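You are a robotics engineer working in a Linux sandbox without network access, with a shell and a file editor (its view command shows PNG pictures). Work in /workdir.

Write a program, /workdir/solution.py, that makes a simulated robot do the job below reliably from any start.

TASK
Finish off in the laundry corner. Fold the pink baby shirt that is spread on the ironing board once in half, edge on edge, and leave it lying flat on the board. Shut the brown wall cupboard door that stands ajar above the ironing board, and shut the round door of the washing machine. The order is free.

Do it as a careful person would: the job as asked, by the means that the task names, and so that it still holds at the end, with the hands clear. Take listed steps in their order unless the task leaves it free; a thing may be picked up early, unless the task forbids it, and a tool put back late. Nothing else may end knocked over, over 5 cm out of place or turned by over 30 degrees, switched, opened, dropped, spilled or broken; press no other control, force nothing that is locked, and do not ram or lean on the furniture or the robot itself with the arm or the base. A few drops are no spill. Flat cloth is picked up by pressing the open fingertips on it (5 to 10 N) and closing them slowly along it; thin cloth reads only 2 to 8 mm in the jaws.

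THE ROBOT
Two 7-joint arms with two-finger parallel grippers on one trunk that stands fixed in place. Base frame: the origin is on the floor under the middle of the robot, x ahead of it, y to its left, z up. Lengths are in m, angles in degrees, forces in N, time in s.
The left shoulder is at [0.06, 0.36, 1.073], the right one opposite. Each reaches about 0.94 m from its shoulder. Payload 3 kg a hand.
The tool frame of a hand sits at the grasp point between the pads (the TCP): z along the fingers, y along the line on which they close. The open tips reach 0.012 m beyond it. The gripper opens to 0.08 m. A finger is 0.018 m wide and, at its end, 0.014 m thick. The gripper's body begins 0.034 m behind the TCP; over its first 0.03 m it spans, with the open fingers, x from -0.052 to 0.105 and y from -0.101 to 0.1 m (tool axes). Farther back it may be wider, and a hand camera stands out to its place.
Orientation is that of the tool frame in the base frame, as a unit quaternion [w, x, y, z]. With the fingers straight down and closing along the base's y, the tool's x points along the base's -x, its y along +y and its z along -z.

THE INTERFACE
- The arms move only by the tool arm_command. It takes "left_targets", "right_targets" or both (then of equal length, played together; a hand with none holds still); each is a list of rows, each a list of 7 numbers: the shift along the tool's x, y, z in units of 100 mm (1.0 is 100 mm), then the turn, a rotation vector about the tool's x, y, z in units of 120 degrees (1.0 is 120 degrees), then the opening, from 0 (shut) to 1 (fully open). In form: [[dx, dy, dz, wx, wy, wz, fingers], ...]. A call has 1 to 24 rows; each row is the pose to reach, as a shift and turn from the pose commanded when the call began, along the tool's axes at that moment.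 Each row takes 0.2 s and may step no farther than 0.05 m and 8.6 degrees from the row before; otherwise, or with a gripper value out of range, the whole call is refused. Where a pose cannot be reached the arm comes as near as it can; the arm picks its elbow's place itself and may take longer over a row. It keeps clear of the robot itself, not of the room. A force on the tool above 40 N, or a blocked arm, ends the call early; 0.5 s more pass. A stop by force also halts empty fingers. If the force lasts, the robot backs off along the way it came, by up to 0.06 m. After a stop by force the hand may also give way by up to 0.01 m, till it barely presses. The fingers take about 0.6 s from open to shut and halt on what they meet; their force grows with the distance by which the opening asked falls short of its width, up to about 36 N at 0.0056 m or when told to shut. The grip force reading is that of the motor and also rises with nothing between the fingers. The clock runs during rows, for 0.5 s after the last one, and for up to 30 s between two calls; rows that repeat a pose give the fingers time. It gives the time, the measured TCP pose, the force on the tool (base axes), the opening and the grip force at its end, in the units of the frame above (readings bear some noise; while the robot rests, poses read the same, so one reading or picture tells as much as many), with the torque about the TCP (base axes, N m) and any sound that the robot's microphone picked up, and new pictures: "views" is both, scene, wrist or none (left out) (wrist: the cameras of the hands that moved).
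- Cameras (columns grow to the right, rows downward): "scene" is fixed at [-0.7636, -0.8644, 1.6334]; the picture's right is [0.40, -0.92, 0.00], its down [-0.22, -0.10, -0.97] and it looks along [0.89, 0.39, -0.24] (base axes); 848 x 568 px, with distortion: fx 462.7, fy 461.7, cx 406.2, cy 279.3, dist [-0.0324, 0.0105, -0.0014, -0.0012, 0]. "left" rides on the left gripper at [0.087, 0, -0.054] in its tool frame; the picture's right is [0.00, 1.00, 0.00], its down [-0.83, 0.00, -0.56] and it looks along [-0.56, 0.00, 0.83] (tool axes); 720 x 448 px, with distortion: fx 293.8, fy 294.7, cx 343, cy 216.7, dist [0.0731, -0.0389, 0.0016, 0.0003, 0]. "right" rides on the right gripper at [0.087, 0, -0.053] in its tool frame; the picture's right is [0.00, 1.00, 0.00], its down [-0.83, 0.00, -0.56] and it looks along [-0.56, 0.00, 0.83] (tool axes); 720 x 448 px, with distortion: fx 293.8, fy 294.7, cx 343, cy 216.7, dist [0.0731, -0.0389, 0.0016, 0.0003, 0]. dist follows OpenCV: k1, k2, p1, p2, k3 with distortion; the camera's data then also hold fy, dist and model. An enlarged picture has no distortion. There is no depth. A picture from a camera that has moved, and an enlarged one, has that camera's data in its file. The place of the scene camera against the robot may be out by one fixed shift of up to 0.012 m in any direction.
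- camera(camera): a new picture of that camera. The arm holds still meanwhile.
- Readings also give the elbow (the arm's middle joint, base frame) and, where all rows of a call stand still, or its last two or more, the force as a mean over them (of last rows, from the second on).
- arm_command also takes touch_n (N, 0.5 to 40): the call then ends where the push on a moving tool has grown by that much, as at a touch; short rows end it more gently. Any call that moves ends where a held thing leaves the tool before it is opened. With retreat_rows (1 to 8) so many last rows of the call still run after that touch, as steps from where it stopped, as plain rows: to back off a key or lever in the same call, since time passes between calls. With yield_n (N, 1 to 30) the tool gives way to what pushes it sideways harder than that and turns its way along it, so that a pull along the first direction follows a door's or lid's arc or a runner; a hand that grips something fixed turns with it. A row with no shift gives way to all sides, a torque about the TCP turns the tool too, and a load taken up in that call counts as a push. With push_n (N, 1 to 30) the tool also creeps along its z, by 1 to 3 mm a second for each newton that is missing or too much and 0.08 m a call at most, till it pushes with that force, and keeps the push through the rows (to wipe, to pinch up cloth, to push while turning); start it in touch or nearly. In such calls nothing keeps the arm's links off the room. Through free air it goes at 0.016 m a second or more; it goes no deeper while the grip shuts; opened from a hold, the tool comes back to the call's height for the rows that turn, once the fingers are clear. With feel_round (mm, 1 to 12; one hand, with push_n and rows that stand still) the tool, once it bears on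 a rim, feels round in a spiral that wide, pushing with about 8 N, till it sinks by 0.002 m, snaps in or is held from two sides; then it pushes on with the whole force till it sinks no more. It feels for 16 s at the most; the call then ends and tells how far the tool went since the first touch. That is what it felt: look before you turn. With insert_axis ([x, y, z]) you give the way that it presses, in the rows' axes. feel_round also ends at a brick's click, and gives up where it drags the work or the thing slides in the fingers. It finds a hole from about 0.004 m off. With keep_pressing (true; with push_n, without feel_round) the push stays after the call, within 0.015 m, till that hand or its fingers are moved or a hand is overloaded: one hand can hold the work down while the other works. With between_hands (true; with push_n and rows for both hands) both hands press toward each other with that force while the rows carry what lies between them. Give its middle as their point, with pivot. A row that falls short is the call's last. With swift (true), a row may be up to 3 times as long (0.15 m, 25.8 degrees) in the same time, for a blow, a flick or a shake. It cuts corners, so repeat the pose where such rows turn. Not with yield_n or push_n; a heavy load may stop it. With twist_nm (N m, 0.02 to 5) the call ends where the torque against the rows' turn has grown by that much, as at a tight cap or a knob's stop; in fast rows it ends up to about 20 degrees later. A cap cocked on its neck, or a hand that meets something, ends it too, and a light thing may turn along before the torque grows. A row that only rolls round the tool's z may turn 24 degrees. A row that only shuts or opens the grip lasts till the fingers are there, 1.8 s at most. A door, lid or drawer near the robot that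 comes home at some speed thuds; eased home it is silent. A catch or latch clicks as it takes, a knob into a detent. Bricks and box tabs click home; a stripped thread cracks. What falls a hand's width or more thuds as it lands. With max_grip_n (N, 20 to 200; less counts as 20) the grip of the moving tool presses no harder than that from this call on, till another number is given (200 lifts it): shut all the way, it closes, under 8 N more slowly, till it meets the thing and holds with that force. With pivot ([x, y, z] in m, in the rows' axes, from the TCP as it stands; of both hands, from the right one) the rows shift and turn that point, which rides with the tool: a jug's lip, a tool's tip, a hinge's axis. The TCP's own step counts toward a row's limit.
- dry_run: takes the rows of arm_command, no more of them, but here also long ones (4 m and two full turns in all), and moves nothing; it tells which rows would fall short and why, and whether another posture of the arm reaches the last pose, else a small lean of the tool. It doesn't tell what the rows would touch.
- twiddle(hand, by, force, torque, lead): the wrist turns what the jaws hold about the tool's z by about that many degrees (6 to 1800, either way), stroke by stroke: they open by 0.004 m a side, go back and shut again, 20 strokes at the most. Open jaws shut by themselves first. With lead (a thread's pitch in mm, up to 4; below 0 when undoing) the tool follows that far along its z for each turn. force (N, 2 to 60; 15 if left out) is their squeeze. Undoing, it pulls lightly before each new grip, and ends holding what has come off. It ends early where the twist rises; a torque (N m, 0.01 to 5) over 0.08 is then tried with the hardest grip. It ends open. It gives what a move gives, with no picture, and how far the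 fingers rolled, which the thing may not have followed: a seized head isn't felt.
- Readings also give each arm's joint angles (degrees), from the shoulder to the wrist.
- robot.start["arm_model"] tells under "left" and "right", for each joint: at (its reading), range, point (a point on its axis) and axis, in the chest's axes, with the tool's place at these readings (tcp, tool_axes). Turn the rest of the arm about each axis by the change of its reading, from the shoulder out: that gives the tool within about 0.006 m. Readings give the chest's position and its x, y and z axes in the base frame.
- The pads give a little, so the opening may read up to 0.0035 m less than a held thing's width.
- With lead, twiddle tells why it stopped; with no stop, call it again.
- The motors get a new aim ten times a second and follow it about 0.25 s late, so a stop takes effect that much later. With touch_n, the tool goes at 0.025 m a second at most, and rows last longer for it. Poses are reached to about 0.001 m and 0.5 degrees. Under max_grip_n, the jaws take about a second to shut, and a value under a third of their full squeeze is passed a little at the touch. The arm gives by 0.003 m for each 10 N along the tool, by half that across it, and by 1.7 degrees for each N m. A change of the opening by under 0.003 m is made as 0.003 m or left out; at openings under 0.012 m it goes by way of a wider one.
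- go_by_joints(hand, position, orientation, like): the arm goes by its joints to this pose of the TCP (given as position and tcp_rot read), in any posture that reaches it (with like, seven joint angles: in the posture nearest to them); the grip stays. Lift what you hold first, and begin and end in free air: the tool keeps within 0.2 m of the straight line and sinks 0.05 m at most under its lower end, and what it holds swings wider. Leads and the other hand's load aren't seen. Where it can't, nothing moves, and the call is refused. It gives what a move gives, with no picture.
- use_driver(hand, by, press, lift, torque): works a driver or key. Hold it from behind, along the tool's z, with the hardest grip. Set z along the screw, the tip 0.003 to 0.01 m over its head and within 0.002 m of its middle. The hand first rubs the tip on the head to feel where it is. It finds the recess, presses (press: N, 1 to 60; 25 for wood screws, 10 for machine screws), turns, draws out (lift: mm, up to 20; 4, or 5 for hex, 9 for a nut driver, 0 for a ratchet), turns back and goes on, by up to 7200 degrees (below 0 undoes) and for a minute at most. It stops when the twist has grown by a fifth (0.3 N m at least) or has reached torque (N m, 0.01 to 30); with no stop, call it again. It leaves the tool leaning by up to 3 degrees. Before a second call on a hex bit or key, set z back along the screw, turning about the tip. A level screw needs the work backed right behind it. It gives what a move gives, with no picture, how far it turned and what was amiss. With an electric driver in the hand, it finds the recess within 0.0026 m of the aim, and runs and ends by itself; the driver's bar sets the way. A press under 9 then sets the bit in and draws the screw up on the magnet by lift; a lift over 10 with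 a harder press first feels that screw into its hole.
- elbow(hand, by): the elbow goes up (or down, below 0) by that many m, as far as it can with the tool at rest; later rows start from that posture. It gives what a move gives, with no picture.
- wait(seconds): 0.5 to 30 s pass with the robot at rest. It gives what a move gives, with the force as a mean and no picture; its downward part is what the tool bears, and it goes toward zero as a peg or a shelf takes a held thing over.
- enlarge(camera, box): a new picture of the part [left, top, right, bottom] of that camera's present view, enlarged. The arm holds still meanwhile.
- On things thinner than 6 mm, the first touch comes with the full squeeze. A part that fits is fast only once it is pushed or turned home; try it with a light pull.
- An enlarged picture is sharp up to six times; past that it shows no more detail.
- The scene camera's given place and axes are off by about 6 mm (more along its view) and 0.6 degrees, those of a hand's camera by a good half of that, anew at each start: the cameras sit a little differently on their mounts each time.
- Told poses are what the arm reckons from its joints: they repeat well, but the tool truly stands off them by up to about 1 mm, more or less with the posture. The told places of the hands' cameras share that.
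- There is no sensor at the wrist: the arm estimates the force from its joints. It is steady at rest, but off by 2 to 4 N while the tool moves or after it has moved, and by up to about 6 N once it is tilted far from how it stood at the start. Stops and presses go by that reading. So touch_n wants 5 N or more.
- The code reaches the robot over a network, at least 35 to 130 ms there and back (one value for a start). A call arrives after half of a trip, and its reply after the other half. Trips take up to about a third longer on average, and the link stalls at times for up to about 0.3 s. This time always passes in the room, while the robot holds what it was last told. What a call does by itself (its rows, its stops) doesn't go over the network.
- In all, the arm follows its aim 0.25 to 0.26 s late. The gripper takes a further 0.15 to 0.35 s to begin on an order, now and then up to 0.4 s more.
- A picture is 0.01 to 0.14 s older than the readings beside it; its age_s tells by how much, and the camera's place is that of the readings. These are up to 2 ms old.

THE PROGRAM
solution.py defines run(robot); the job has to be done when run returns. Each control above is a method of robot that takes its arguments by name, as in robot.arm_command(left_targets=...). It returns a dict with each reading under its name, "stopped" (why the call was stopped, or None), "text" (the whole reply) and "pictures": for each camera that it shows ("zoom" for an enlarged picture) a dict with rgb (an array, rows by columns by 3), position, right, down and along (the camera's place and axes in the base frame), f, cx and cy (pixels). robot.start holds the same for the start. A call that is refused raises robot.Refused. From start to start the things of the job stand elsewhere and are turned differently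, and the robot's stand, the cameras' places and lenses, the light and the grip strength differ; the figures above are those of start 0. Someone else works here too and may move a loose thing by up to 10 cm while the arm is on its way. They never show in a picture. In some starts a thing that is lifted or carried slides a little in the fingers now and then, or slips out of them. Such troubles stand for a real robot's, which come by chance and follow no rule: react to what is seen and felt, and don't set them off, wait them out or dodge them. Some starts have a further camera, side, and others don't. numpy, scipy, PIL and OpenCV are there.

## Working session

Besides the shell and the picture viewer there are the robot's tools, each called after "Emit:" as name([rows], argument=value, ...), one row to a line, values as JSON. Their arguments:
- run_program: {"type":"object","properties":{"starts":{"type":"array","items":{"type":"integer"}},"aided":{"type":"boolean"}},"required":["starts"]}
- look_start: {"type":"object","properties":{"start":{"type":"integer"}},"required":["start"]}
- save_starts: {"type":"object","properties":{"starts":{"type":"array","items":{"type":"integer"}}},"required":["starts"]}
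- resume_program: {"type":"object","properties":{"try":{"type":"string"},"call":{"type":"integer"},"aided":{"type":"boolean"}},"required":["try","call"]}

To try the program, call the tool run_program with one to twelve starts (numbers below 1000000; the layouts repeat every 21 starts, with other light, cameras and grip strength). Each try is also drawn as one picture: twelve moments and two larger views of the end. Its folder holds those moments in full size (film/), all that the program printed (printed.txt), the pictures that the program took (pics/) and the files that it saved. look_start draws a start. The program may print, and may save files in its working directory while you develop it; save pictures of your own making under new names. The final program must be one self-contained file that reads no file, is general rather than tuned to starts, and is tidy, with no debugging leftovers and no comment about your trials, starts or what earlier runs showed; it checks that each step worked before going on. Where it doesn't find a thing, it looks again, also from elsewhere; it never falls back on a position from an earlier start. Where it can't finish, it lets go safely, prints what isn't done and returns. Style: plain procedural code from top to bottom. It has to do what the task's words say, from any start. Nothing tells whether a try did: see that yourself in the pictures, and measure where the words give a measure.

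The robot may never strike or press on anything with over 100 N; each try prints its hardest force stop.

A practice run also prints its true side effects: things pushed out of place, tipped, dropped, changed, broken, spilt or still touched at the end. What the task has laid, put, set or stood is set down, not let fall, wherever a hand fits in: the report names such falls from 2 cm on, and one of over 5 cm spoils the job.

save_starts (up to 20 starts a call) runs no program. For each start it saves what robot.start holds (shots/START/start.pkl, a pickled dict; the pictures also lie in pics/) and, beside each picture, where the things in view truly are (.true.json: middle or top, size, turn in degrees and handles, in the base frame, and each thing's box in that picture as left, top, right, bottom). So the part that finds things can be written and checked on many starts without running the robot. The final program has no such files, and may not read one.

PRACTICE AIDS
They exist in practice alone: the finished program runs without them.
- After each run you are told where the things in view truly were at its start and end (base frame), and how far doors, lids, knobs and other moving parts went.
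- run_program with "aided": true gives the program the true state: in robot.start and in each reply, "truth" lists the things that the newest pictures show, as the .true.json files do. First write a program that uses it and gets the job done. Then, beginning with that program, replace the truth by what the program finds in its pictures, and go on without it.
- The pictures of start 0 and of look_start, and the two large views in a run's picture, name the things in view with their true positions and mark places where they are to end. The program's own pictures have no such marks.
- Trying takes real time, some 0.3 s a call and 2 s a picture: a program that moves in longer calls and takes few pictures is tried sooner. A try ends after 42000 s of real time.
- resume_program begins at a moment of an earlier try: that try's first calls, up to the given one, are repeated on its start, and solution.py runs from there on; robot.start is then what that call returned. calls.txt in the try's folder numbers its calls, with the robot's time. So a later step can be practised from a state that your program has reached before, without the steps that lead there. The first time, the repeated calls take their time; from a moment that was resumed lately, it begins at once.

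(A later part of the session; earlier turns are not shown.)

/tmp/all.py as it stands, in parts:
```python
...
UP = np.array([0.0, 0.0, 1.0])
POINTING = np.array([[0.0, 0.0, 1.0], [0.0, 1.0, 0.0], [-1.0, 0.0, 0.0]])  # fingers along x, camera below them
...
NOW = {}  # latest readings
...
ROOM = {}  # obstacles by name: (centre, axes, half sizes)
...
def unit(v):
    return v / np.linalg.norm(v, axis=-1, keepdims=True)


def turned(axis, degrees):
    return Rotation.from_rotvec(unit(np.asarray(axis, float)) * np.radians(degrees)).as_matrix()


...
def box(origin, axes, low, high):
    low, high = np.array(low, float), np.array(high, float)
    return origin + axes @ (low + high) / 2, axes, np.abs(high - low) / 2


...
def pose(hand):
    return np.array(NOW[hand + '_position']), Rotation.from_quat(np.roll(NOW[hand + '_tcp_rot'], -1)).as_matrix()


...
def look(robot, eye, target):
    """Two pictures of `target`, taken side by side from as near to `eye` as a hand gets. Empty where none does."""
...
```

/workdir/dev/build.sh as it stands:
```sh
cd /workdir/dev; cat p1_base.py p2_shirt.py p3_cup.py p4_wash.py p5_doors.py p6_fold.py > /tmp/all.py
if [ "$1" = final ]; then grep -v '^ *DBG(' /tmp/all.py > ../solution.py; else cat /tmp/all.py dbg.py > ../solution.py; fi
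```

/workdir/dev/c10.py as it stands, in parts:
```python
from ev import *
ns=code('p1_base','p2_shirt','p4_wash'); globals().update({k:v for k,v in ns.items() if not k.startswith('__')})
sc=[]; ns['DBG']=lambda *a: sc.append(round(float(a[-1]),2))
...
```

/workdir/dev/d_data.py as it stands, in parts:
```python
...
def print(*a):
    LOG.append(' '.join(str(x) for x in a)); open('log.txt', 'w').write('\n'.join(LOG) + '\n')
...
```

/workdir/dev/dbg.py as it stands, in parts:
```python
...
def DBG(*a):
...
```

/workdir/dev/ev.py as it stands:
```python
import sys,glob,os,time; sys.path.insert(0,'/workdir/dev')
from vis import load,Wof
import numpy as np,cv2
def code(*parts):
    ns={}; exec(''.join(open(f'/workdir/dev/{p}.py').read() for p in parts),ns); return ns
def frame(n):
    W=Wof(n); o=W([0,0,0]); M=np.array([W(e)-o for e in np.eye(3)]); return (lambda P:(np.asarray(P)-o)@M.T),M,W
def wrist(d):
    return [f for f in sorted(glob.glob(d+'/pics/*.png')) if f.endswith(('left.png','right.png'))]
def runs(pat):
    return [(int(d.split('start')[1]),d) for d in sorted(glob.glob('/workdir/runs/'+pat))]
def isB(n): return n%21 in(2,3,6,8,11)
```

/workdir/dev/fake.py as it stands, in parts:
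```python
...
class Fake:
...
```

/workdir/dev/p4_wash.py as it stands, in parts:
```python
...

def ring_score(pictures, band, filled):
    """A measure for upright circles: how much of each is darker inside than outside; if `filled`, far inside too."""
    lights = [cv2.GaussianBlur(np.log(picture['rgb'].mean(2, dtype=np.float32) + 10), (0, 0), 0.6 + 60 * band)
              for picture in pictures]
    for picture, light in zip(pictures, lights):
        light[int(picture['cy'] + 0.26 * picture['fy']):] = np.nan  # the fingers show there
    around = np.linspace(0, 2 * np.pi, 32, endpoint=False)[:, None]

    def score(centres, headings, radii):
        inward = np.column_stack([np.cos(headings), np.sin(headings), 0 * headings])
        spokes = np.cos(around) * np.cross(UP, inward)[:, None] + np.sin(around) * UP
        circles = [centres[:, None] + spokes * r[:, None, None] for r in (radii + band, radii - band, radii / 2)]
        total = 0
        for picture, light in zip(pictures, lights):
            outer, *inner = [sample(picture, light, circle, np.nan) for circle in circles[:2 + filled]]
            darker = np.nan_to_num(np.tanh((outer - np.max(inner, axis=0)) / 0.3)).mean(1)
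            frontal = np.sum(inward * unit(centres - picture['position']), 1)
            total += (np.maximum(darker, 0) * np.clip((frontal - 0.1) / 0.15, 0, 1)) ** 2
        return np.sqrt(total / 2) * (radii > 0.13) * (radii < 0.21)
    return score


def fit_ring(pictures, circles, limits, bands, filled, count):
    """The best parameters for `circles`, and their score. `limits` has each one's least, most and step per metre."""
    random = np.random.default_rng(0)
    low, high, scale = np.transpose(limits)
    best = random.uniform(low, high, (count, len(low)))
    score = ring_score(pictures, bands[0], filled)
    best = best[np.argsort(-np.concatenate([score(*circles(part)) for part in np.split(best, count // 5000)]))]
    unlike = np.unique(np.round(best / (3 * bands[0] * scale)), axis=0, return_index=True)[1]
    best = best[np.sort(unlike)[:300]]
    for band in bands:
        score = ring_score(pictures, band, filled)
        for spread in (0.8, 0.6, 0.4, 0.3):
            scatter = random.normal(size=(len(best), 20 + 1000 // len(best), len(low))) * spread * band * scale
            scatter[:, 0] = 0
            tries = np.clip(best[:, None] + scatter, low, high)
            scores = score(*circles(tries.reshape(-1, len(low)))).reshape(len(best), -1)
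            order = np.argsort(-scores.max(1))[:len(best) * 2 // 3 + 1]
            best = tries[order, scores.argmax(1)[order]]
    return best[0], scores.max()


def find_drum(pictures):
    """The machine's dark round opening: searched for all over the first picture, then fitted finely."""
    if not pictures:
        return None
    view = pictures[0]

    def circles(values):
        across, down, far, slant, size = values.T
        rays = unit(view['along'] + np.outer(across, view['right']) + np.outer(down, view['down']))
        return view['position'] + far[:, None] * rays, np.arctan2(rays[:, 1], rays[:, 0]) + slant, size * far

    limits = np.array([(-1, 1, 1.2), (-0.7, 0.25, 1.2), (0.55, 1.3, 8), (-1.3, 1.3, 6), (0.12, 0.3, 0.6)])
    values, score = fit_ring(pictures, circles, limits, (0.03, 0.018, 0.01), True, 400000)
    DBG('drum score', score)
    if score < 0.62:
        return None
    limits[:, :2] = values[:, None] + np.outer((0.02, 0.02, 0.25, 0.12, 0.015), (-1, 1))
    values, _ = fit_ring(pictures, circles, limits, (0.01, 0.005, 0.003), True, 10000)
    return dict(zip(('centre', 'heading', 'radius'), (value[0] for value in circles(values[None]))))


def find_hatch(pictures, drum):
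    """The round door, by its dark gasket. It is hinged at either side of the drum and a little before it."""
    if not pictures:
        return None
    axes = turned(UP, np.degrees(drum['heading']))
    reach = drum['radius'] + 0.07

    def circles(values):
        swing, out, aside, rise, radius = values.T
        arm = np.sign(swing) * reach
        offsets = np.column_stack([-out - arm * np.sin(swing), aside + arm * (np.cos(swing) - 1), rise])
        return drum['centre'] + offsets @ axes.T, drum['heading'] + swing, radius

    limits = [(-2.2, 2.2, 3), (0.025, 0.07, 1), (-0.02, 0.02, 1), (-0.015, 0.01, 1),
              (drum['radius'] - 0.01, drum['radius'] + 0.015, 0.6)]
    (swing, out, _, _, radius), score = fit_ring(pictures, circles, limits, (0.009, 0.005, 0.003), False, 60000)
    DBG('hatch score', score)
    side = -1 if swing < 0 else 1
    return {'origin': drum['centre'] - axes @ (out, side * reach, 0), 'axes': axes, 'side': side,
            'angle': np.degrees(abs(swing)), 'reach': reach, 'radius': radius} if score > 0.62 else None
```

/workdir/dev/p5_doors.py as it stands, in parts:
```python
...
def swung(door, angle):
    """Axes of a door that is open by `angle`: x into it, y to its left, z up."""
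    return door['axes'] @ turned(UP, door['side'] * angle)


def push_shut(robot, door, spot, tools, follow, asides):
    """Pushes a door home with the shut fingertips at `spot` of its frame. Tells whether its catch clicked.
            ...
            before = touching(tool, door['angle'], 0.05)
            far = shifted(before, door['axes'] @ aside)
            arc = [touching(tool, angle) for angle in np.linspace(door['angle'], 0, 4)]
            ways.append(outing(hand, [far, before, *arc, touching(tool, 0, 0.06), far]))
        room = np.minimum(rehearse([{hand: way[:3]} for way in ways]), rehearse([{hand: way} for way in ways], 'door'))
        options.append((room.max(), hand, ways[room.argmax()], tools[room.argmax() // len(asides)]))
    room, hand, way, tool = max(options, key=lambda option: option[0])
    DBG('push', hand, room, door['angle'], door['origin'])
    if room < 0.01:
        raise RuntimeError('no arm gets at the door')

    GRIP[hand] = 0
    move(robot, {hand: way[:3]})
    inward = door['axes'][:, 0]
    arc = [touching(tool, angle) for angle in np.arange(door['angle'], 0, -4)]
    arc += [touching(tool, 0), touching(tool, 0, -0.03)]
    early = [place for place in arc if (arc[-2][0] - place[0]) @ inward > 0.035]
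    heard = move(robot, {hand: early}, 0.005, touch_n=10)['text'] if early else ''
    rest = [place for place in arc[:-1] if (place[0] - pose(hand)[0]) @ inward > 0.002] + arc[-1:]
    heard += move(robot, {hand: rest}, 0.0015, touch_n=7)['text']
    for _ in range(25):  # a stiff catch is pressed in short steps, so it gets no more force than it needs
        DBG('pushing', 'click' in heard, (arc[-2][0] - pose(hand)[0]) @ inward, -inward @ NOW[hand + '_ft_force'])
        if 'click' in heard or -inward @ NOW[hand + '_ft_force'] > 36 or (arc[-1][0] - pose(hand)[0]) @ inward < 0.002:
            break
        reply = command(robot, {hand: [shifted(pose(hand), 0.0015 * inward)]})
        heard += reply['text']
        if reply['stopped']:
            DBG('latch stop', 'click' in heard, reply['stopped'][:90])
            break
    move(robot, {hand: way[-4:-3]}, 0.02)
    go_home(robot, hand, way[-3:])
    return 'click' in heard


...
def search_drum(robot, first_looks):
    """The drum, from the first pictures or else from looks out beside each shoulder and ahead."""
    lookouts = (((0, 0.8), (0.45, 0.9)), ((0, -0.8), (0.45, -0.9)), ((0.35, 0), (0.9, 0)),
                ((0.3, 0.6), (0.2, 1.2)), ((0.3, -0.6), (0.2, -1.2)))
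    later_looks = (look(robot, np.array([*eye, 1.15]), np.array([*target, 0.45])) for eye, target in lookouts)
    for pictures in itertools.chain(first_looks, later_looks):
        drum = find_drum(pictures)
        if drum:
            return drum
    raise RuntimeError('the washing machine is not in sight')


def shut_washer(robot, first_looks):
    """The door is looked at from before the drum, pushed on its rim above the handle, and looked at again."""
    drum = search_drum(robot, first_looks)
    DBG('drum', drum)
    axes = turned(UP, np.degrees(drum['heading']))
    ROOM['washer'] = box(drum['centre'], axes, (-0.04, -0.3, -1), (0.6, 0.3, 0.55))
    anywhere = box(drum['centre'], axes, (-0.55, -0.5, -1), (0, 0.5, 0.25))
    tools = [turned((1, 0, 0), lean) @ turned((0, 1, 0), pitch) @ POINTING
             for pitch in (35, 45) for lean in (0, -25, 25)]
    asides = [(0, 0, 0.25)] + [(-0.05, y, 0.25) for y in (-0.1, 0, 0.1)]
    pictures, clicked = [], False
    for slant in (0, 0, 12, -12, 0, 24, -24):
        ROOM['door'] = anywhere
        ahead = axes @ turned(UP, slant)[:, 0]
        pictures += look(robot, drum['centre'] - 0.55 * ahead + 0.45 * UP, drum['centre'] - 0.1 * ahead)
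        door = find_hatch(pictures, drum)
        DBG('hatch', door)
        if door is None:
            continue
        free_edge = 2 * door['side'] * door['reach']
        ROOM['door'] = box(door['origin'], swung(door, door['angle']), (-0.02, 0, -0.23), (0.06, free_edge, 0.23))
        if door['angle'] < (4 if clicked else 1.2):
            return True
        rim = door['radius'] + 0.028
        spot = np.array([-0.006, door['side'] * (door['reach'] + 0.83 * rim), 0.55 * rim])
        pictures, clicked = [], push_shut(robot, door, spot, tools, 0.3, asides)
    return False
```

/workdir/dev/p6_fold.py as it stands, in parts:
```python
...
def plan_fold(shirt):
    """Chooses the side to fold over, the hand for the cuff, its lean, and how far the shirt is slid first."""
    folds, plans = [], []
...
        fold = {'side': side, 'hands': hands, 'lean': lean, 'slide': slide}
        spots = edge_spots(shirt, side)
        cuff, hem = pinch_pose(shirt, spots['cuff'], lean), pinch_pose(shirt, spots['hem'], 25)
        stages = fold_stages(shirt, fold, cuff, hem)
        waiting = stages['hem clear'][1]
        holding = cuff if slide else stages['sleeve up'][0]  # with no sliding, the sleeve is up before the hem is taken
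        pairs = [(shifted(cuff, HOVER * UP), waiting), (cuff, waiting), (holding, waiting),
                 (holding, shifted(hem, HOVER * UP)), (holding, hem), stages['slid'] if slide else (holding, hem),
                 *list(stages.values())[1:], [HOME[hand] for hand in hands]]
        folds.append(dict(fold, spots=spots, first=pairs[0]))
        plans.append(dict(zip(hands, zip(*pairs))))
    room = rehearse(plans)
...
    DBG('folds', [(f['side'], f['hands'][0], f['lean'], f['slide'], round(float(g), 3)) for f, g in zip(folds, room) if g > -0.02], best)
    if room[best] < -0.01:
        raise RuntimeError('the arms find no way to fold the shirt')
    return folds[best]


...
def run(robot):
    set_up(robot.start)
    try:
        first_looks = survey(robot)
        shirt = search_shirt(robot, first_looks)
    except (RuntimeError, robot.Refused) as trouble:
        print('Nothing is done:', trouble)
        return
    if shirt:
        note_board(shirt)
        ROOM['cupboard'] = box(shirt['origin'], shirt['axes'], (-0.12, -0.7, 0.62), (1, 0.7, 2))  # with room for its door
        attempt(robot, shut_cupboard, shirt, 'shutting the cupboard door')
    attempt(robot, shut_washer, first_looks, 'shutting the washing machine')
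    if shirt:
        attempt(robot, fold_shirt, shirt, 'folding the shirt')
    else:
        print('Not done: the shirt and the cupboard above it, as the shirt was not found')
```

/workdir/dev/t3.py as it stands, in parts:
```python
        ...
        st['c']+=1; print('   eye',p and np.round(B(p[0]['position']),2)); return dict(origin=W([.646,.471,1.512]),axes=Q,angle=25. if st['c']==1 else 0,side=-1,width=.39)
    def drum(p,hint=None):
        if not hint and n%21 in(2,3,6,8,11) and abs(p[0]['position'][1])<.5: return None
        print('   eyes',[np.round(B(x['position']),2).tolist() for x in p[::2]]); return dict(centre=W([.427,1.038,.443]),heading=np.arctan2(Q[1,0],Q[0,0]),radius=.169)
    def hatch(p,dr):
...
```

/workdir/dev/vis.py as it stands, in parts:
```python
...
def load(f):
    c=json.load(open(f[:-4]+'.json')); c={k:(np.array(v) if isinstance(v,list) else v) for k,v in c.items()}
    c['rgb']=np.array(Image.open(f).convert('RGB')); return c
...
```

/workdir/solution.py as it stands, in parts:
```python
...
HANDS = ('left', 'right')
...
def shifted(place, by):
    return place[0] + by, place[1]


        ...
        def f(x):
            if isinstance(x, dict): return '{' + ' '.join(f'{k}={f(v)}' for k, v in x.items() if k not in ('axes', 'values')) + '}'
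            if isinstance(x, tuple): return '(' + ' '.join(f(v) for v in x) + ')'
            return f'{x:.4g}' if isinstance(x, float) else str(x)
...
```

View /workdir/runs/009_start138/film.png

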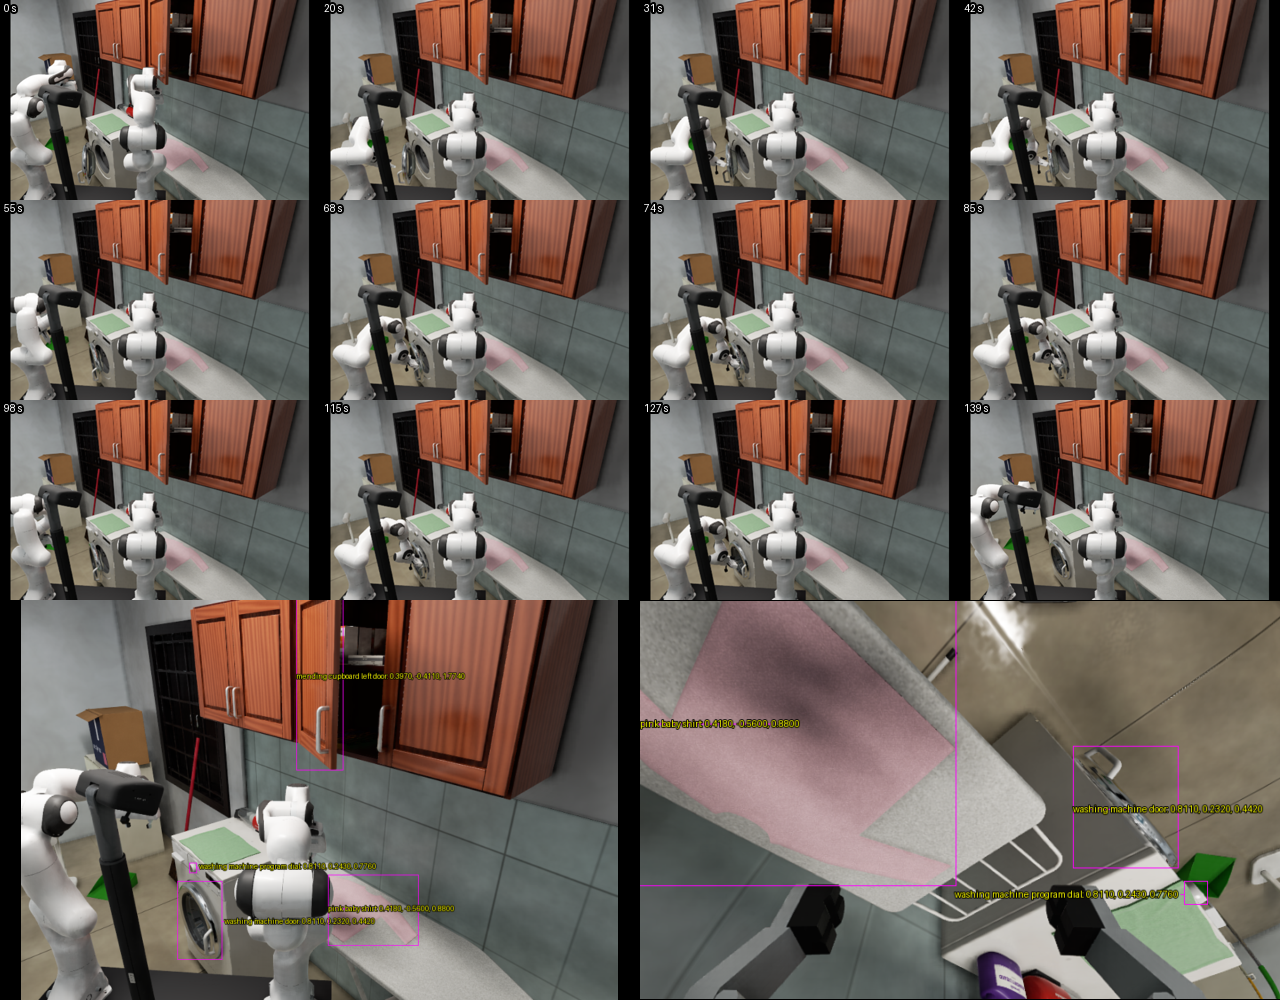

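```bash
cd /workdir/dev; cat > c11.py <<'EOF'
from ev import *
import pickle
ns=code('p1_base','p2_shirt','p4_wash'); globals().update({k:v for k,v in ns.items() if not k.startswith('__')})
ns['DBG']=lambda *a:0
src=open('p4_wash.py').read(); a=src.index('def ring_score'); b=src.index('def fit_ring')
def variant(new,old="darker = np.nan_to_num(np.tanh((outer - np.max(inner, axis=0)) / 0.3)).mean(1)"):
    assert old in src[a:b]; d=dict(ns); exec(src[a:b].replace(old,new),d); return d['ring_score']
V={'same':ns['ring_score'],'clip':variant("darker = np.maximum(np.nan_to_num(np.tanh((outer - np.max(inner, axis=0)) / 0.3)),0).mean(1)")}
E={k:[] for k in ['first',*V]}
for n,d in runs('00[78]_*'):
    B,M,W=frame(n); P=[load(f) for f in wrist(d)]
    near=[p for p in P if B(p['position'])[1]>.7 and p['position'][2]<1.2 and B(p['position'])[0]<.1 and p['along'][2]<-.4]
    first=([P[2],P[0]] if not isB(n) else near[:2]); close=[p for p in near[2*isB(n):] if B(p['position'])[1]>.85][:2]
    ns['ring_score']=V['same']; dr=find_drum(first); err=lambda c:(1000*(B(c)-(.427,1.038,.443))).round().astype(int)
    s=f"{n} {err(dr['centre'])}"; E['first'].append(err(dr['centre']))
    for k in V:
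        ns['ring_score']=V[k]
        x0=np.r_[dr['centre'],dr['heading'],dr['radius']]; lim=np.column_stack([x0-(.03,.03,.03,.08,.012),x0+(.03,.03,.03,.08,.012),(1,1,1,4,.6)])
        v,sc=fit_ring(first+close,lambda v:(v[:,:3],v[:,3],v[:,4]),lim,(.01,.005,.003),True,10000)
        s+=f" {k} {err(v[:3])} {sc:.2f}"; E[k].append(err(v[:3]))
    print(s)
for k in E: print(k,np.mean(E[k],0).round(1),np.std(E[k],0).round(1),np.abs(E[k]).max(0))
EOF
python3 c11.py
```

```text
100 [10 -2 -8] same [ 11  -1 -13] 0.68 clip [10 -2 -9] 0.77
101 [-2  1  1] same [-3  1  2] 0.69 clip [ 0  1 -2] 0.79
102 [ 1  3 -1] same [ 2  4 -4] 0.71 clip [ 2  3 -3] 0.81
103 [-5 -2  6] same [-4  0  1] 0.63 clip [-2  0 -2] 0.74
107 [ 4 -7 -3] same [ 2 -8 -1] 0.62 clip [  8  -4 -11] 0.70
108 [ 6 -1 -4] same [-1 -6  7] 0.66 clip [-3 -6  9] 0.79
126 [-1  0  5] same [-1 -1  7] 0.72 clip [1 0 2] 0.80
127 [3 3 4] same [4 4 0] 0.76 clip [2 2 5] 0.80
128 [ 11   2 -10] same [ 14   4 -15] 0.63 clip [ 6 -1 -2] 0.72
130 [-6  3  1] same [-6  3  1] 0.65 clip [-4  3 -3] 0.75
131 [-2 -3  6] same [-3 -3  7] 0.67 clip [ 1 -1 -1] 0.74
132 [-5  0 -1] same [-6  0  1] 0.61 clip [-7 -1  3] 0.73
133 [-3  3 10] same [-3  3  8] 0.68 clip [-1  4  4] 0.75
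134 [9 2 0] same [ 3 -1  9] 0.64 clip [ 4 -1  7] 0.72
135 [-5 -1 -1] same [-6 -2  1] 0.76 clip [-4 -1 -3] 0.81
136 [ 11   9 -10] same [ 11   9 -11] 0.68 clip [ 7  7 -2] 0.75
137 [  4   2 -10] same [-1 -1 -3] 0.59 clip [-1  0 -3] 0.70
138 [-14  -7  15] same [-10  -6   6] 0.67 clip [-5 -4 -7] 0.74
first [0.9 0.3 0. ] [6.7 3.7 6.8] [14  9 15]
same [ 0.2 -0.1  0.2] [6.3 4.1 7. ] [14  9 15]
clip [ 0.8 -0.1 -1. ] [4.6 3.  5.1] [10  7 11]
```

```bash
cd /workdir/dev; python3 - <<'EOF'
p='p4_wash.py'; s=open(p).read()
s=s.replace('''def ring_score(pictures, band, filled):
    """A measure for upright circles: how much of each is darker inside than outside; if `filled`, far inside too."""
''','''def ring_score(pictures, band, filled=False, partly_hidden=False):
    """A measure for upright circles: how much of each is darker inside than outside; if `filled`, far inside too."""
''')
s=s.replace('''            darker = np.nan_to_num(np.tanh((outer - np.max(inner, axis=0)) / 0.3)).mean(1)
''','''            darker = np.nan_to_num(np.tanh((outer - np.max(inner, axis=0)) / 0.3))
            darker = np.maximum(darker, 0 if partly_hidden else -1).mean(1)
''')
s=s.replace("def fit_ring(pictures, circles, limits, bands, filled, count):","def fit_ring(pictures, circles, limits, bands, count, **kind):")
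s=s.replace("ring_score(pictures, bands[0], filled)","ring_score(pictures, bands[0], **kind)").replace("ring_score(pictures, band, filled)\n        for spread","ring_score(pictures, band, **kind)\n        for spread")
s=s.replace("(0.009, 0.005, 0.003), False, 60000)","(0.009, 0.005, 0.003), 60000)")
a=s.index('def find_drum'); b=s.index('def find_hatch')
s=s[:a]+'''def find_drum(pictures, values=None):
    """The machine's dark round opening: searched for all over the first picture, or near its earlier `values`."""
    if not pictures:
        return None
    view = pictures[0]

    def circles(values):
        across, down, far, slant, size = values.T
        rays = unit(view['along'] + np.outer(across, view['right']) + np.outer(down, view['down']))
        return view['position'] + far[:, None] * rays, np.arctan2(rays[:, 1], rays[:, 0]) + slant, size * far

    limits = np.array([(-1, 1, 1.2), (-0.7, 0.25, 1.2), (0.55, 1.3, 8), (-1.3, 1.3, 6), (0.12, 0.3, 0.6)])
    depth_doubt = 0.04
    if values is None:
        values, score = fit_ring(pictures, circles, limits, (0.03, 0.018, 0.01), 400000, filled=True)
        DBG('drum score', score)
        depth_doubt = 0.25
        if score < 0.62:
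            return None
    limits[:, :2] = values[:, None] + np.outer((0.02, 0.02, depth_doubt, 0.12, 0.015), (-1, 1))
    values, _ = fit_ring(pictures, circles, limits, (0.01, 0.005, 0.003), 10000, filled=True, partly_hidden=True)
    centre, heading, radius = (value[0] for value in circles(values[None]))
    return {'centre': centre, 'heading': heading, 'radius': radius, 'values': values}


'''+s[b:]
open(p,'w').write(s)

p='p5_doors.py'; s=open(p).read()
s=s.replace("""        if drum:
            return drum
""","""        if drum:
            return drum, pictures
""")
a=s.index('def shut_washer')
s=s[:a]+'''def look_at_drum(robot, drum, slant):
    """Two pictures from before the drum, clear of the machine and of its door, wherever that stands."""
    axes = turned(UP, np.degrees(drum['heading']))
    ROOM['washer'] = box(drum['centre'], axes, (-0.04, -0.3, -1), (0.6, 0.3, 0.55))
    ROOM['door'] = box(drum['centre'], axes, (-0.55, -0.5, -1), (0, 0.5, 0.25))
    ahead = axes @ turned(UP, slant)[:, 0]
    return look(robot, drum['centre'] - 0.55 * ahead + 0.45 * UP, drum['centre'] - 0.1 * ahead)


def shut_washer(robot, first_looks):
    """The door is pushed on its rim, above the handle, and looked at anew after each push."""
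    drum, first_pictures = search_drum(robot, first_looks)
    DBG('drum', drum)
    pictures = look_at_drum(robot, drum, 0)
    drum = find_drum(first_pictures + pictures, drum['values'])
    DBG('drum', drum)
    tools = [turned((1, 0, 0), lean) @ turned((0, 1, 0), pitch) @ POINTING
             for pitch in (35, 45) for lean in (0, -25, 25)]
    asides = [(0, 0, 0.25)] + [(-0.05, y, 0.25) for y in (-0.1, 0, 0.1)]
    clicked = False
    for slant in (None, 0, 12, -12, 0, 24, -24):
        if slant is not None:
            pictures += look_at_drum(robot, drum, slant)
        door = find_hatch(pictures, drum)
        DBG('hatch', door)
        if door is None:
            continue
        free_edge = 2 * door['side'] * door['reach']
        ROOM['door'] = box(door['origin'], swung(door, door['angle']), (-0.02, 0, -0.23), (0.06, free_edge, 0.23))
        if door['angle'] < (4 if clicked else 1.2):
            return True
        rim = door['radius'] + 0.015
        spot = np.array([-0.006, door['side'] * (door['reach'] + 0.8 * rim), 0.6 * rim])
        pictures, clicked = [], push_shut(robot, door, spot, tools, 0.3, asides)
    return False
'''
s=s.replace("""        if 'click' in heard or -inward @ NOW[hand + '_ft_force'] > 36 or (arc[-1][0] - pose(hand)[0]) @ inward < 0.002:
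            break
""","""        to_go, force = (arc[-2][0] - pose(hand)[0]) @ inward, -inward @ NOW[hand + '_ft_force']
        if 'click' in heard or force > 38 or not -0.028 < to_go < 0.06:
            break
""")
s=s.replace("for _ in range(25):  # a stiff","for _ in range(30):  # a stiff")
s=s.replace("""        if reply['stopped']:
            DBG('latch""","""        if reply['stopped']:  # as the catch gives, the hand springs after the door
            DBG('latch""")
s=s.replace("if room < 0.01:","if room < 0.005:")
open(p,'w').write(s)
p='t3.py'; s=open(p).read()
s=s.replace("def drum(p,hint=None):","def drum(p,hint=None):\n        hint=hint is not None").replace("radius=.169)","radius=.169,values=1)")
open(p,'w').write(s)
EOF
cat > c10.py <<'EOF'
from ev import *
ns=code('p1_base','p2_shirt','p4_wash'); globals().update({k:v for k,v in ns.items() if not k.startswith('__')})
ns['DBG']=lambda *a:0; E=[]
for n,d in runs(sys.argv[1]):
    B,M,W=frame(n); P=[load(f) for f in wrist(d)]
    near=[p for p in P if B(p['position'])[1]>.7 and p['position'][2]<1.2 and B(p['position'])[0]<.1 and p['along'][2]<-.4]
    first=([P[2],P[0]] if not isB(n) else near[:2]); close=[p for p in near[2*isB(n):] if B(p['position'])[1]>.85][:2]
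    d0=find_drum(first); dr=find_drum(first+close,d0['values']); do=find_hatch(close,dr)
    rim=do['radius']+.015; spot=np.array([-.006,do['side']*(do['reach']+.8*rim),.6*rim]); q=B(do['origin']+do['axes']@turned(UP,do['side']*do['angle'])@spot)
    e=turned(UP,30)@(q-(.381,1.277,.443))+(.006,.239,0)
    E.append([*(1000*(B(d0['centre'])-(.427,1.038,.443))),*(1000*(B(dr['centre'])-(.427,1.038,.443))),1000*e[0],1000*np.hypot(*e[1:]),np.degrees(np.arctan2(e[2],-e[1]))])
E=np.array(E); np.set_printoptions(suppress=True); print(len(E),'first xyz, refit xyz, depth, radius, beta'); print(E.min(0).round(),E.max(0).round(),E.std(0).round(1),sep='\n')
EOF
python3 c10.py '00[789]_*'; sh build.sh; cd /tmp/w; python3 /workdir/dev/t3.py 0 2 | grep -v eye | cut -c1-100
```

```text
== 0 sim 141.6 cpu 8.2 arm gap 0.01 (126.5, 5, 7, (np.int64(15), np.int64(5)))
    [11] push right 0.034 25 [ 0.578 -0.336  1.512]
    [54] push left 0.0585 30 [0.96  0.421 0.443]
    [96] folds [(1, 'right', 0, 0.1, -0.014), (1, 'right', 0, 0.14, 0.01), (1, 'right', 0, 0.17, 0.0
== 2 sim 159.5 cpu 9.9 arm gap 0.053 (125.1, 4, 11, (np.int64(12), np.int64(23)))
    [10] push left 0.034 25 [0.646 0.471 1.512]
    [65] push left 0.01812 30 [0.381 1.277 0.443]
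    [117] folds [(-1, 'left', 0, 0, 0.043), (-1, 'left', 10, 0, 0.044)] 16Traceback (most recent call last):
  File "/workdir/dev/c10.py", line 9, in <module>
    rim=do['radius']+.015; spot=np.array([-.006,do['side']*(do['reach']+.8*rim),.6*rim]); q=B(do['origin']+do['axes']@turned(UP,do['side']*do['angle'])@spot)
        ~~^^^^^^^^^^
TypeError: 'NoneType' object is not subscriptable
```

```bash
cd /workdir/dev; sed -i "s/^    rim=do/    if do is None: print(n,d,'no hatch',[B(p['position']).round(2) for p in close]); continue\n    rim=do/" c10.py; python3 c10.py '00[789]_*'
```

```text
100 /workdir/runs/007_start100 no hatch [array([0.09, 0.9 , 1.19]), array([0.01, 0.88, 0.88])]
101 /workdir/runs/007_start101 no hatch [array([0.09, 0.9 , 1.19]), array([-0.01,  0.86,  0.91])]
102 /workdir/runs/007_start102 no hatch [array([0.09, 0.9 , 1.19]), array([-0.  ,  0.88,  0.89])]
103 /workdir/runs/007_start103 no hatch [array([0.09, 0.9 , 1.19]), array([-0.01,  0.87,  0.89])]
131 /workdir/runs/008_start131 no hatch [array([0.09, 0.9 , 1.19]), array([-0.12,  1.  ,  0.9 ])]
138 /workdir/runs/008_start138 no hatch [array([0.09, 0.9 , 1.19]), array([-0.14,  0.99,  0.91])]
138 /workdir/runs/009_start138 no hatch [array([0.09, 0.9 , 1.19]), array([-0.14,  0.99,  0.91])]
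18 first xyz, refit xyz, depth, radius, beta
[-17. -12.  -3.  -7.  -5. -11.  -9. 178.  34.]
[  8.   8.  27.   9.   7.   7.  10. 194.  39.]
[7.  4.9 7.6 4.3 3.3 5.  5.9 4.1 1.3]
```

```bash
cd /workdir/dev; sed -i "s/if B(p\['position'\])\[1\]>.85\]/if B(p['position'])[1]>.85 and p['position'][2]<1.1]/" c10.py; python3 c10.py '00[789]_*'
```

```text
101 /workdir/runs/007_start101 no hatch [array([-0.01,  0.86,  0.91]), array([-0.03,  0.93,  0.91])]
24 first xyz, refit xyz, depth, radius, beta
[-17. -12. -12.  -7.  -5. -11.  -5. 179.  33.]
[ 11.   8.  27.   9.   7.   7.  10. 194.  39.]
[7.7 4.7 8.6 4.5 3.  5.1 4.9 3.9 1.7]
```

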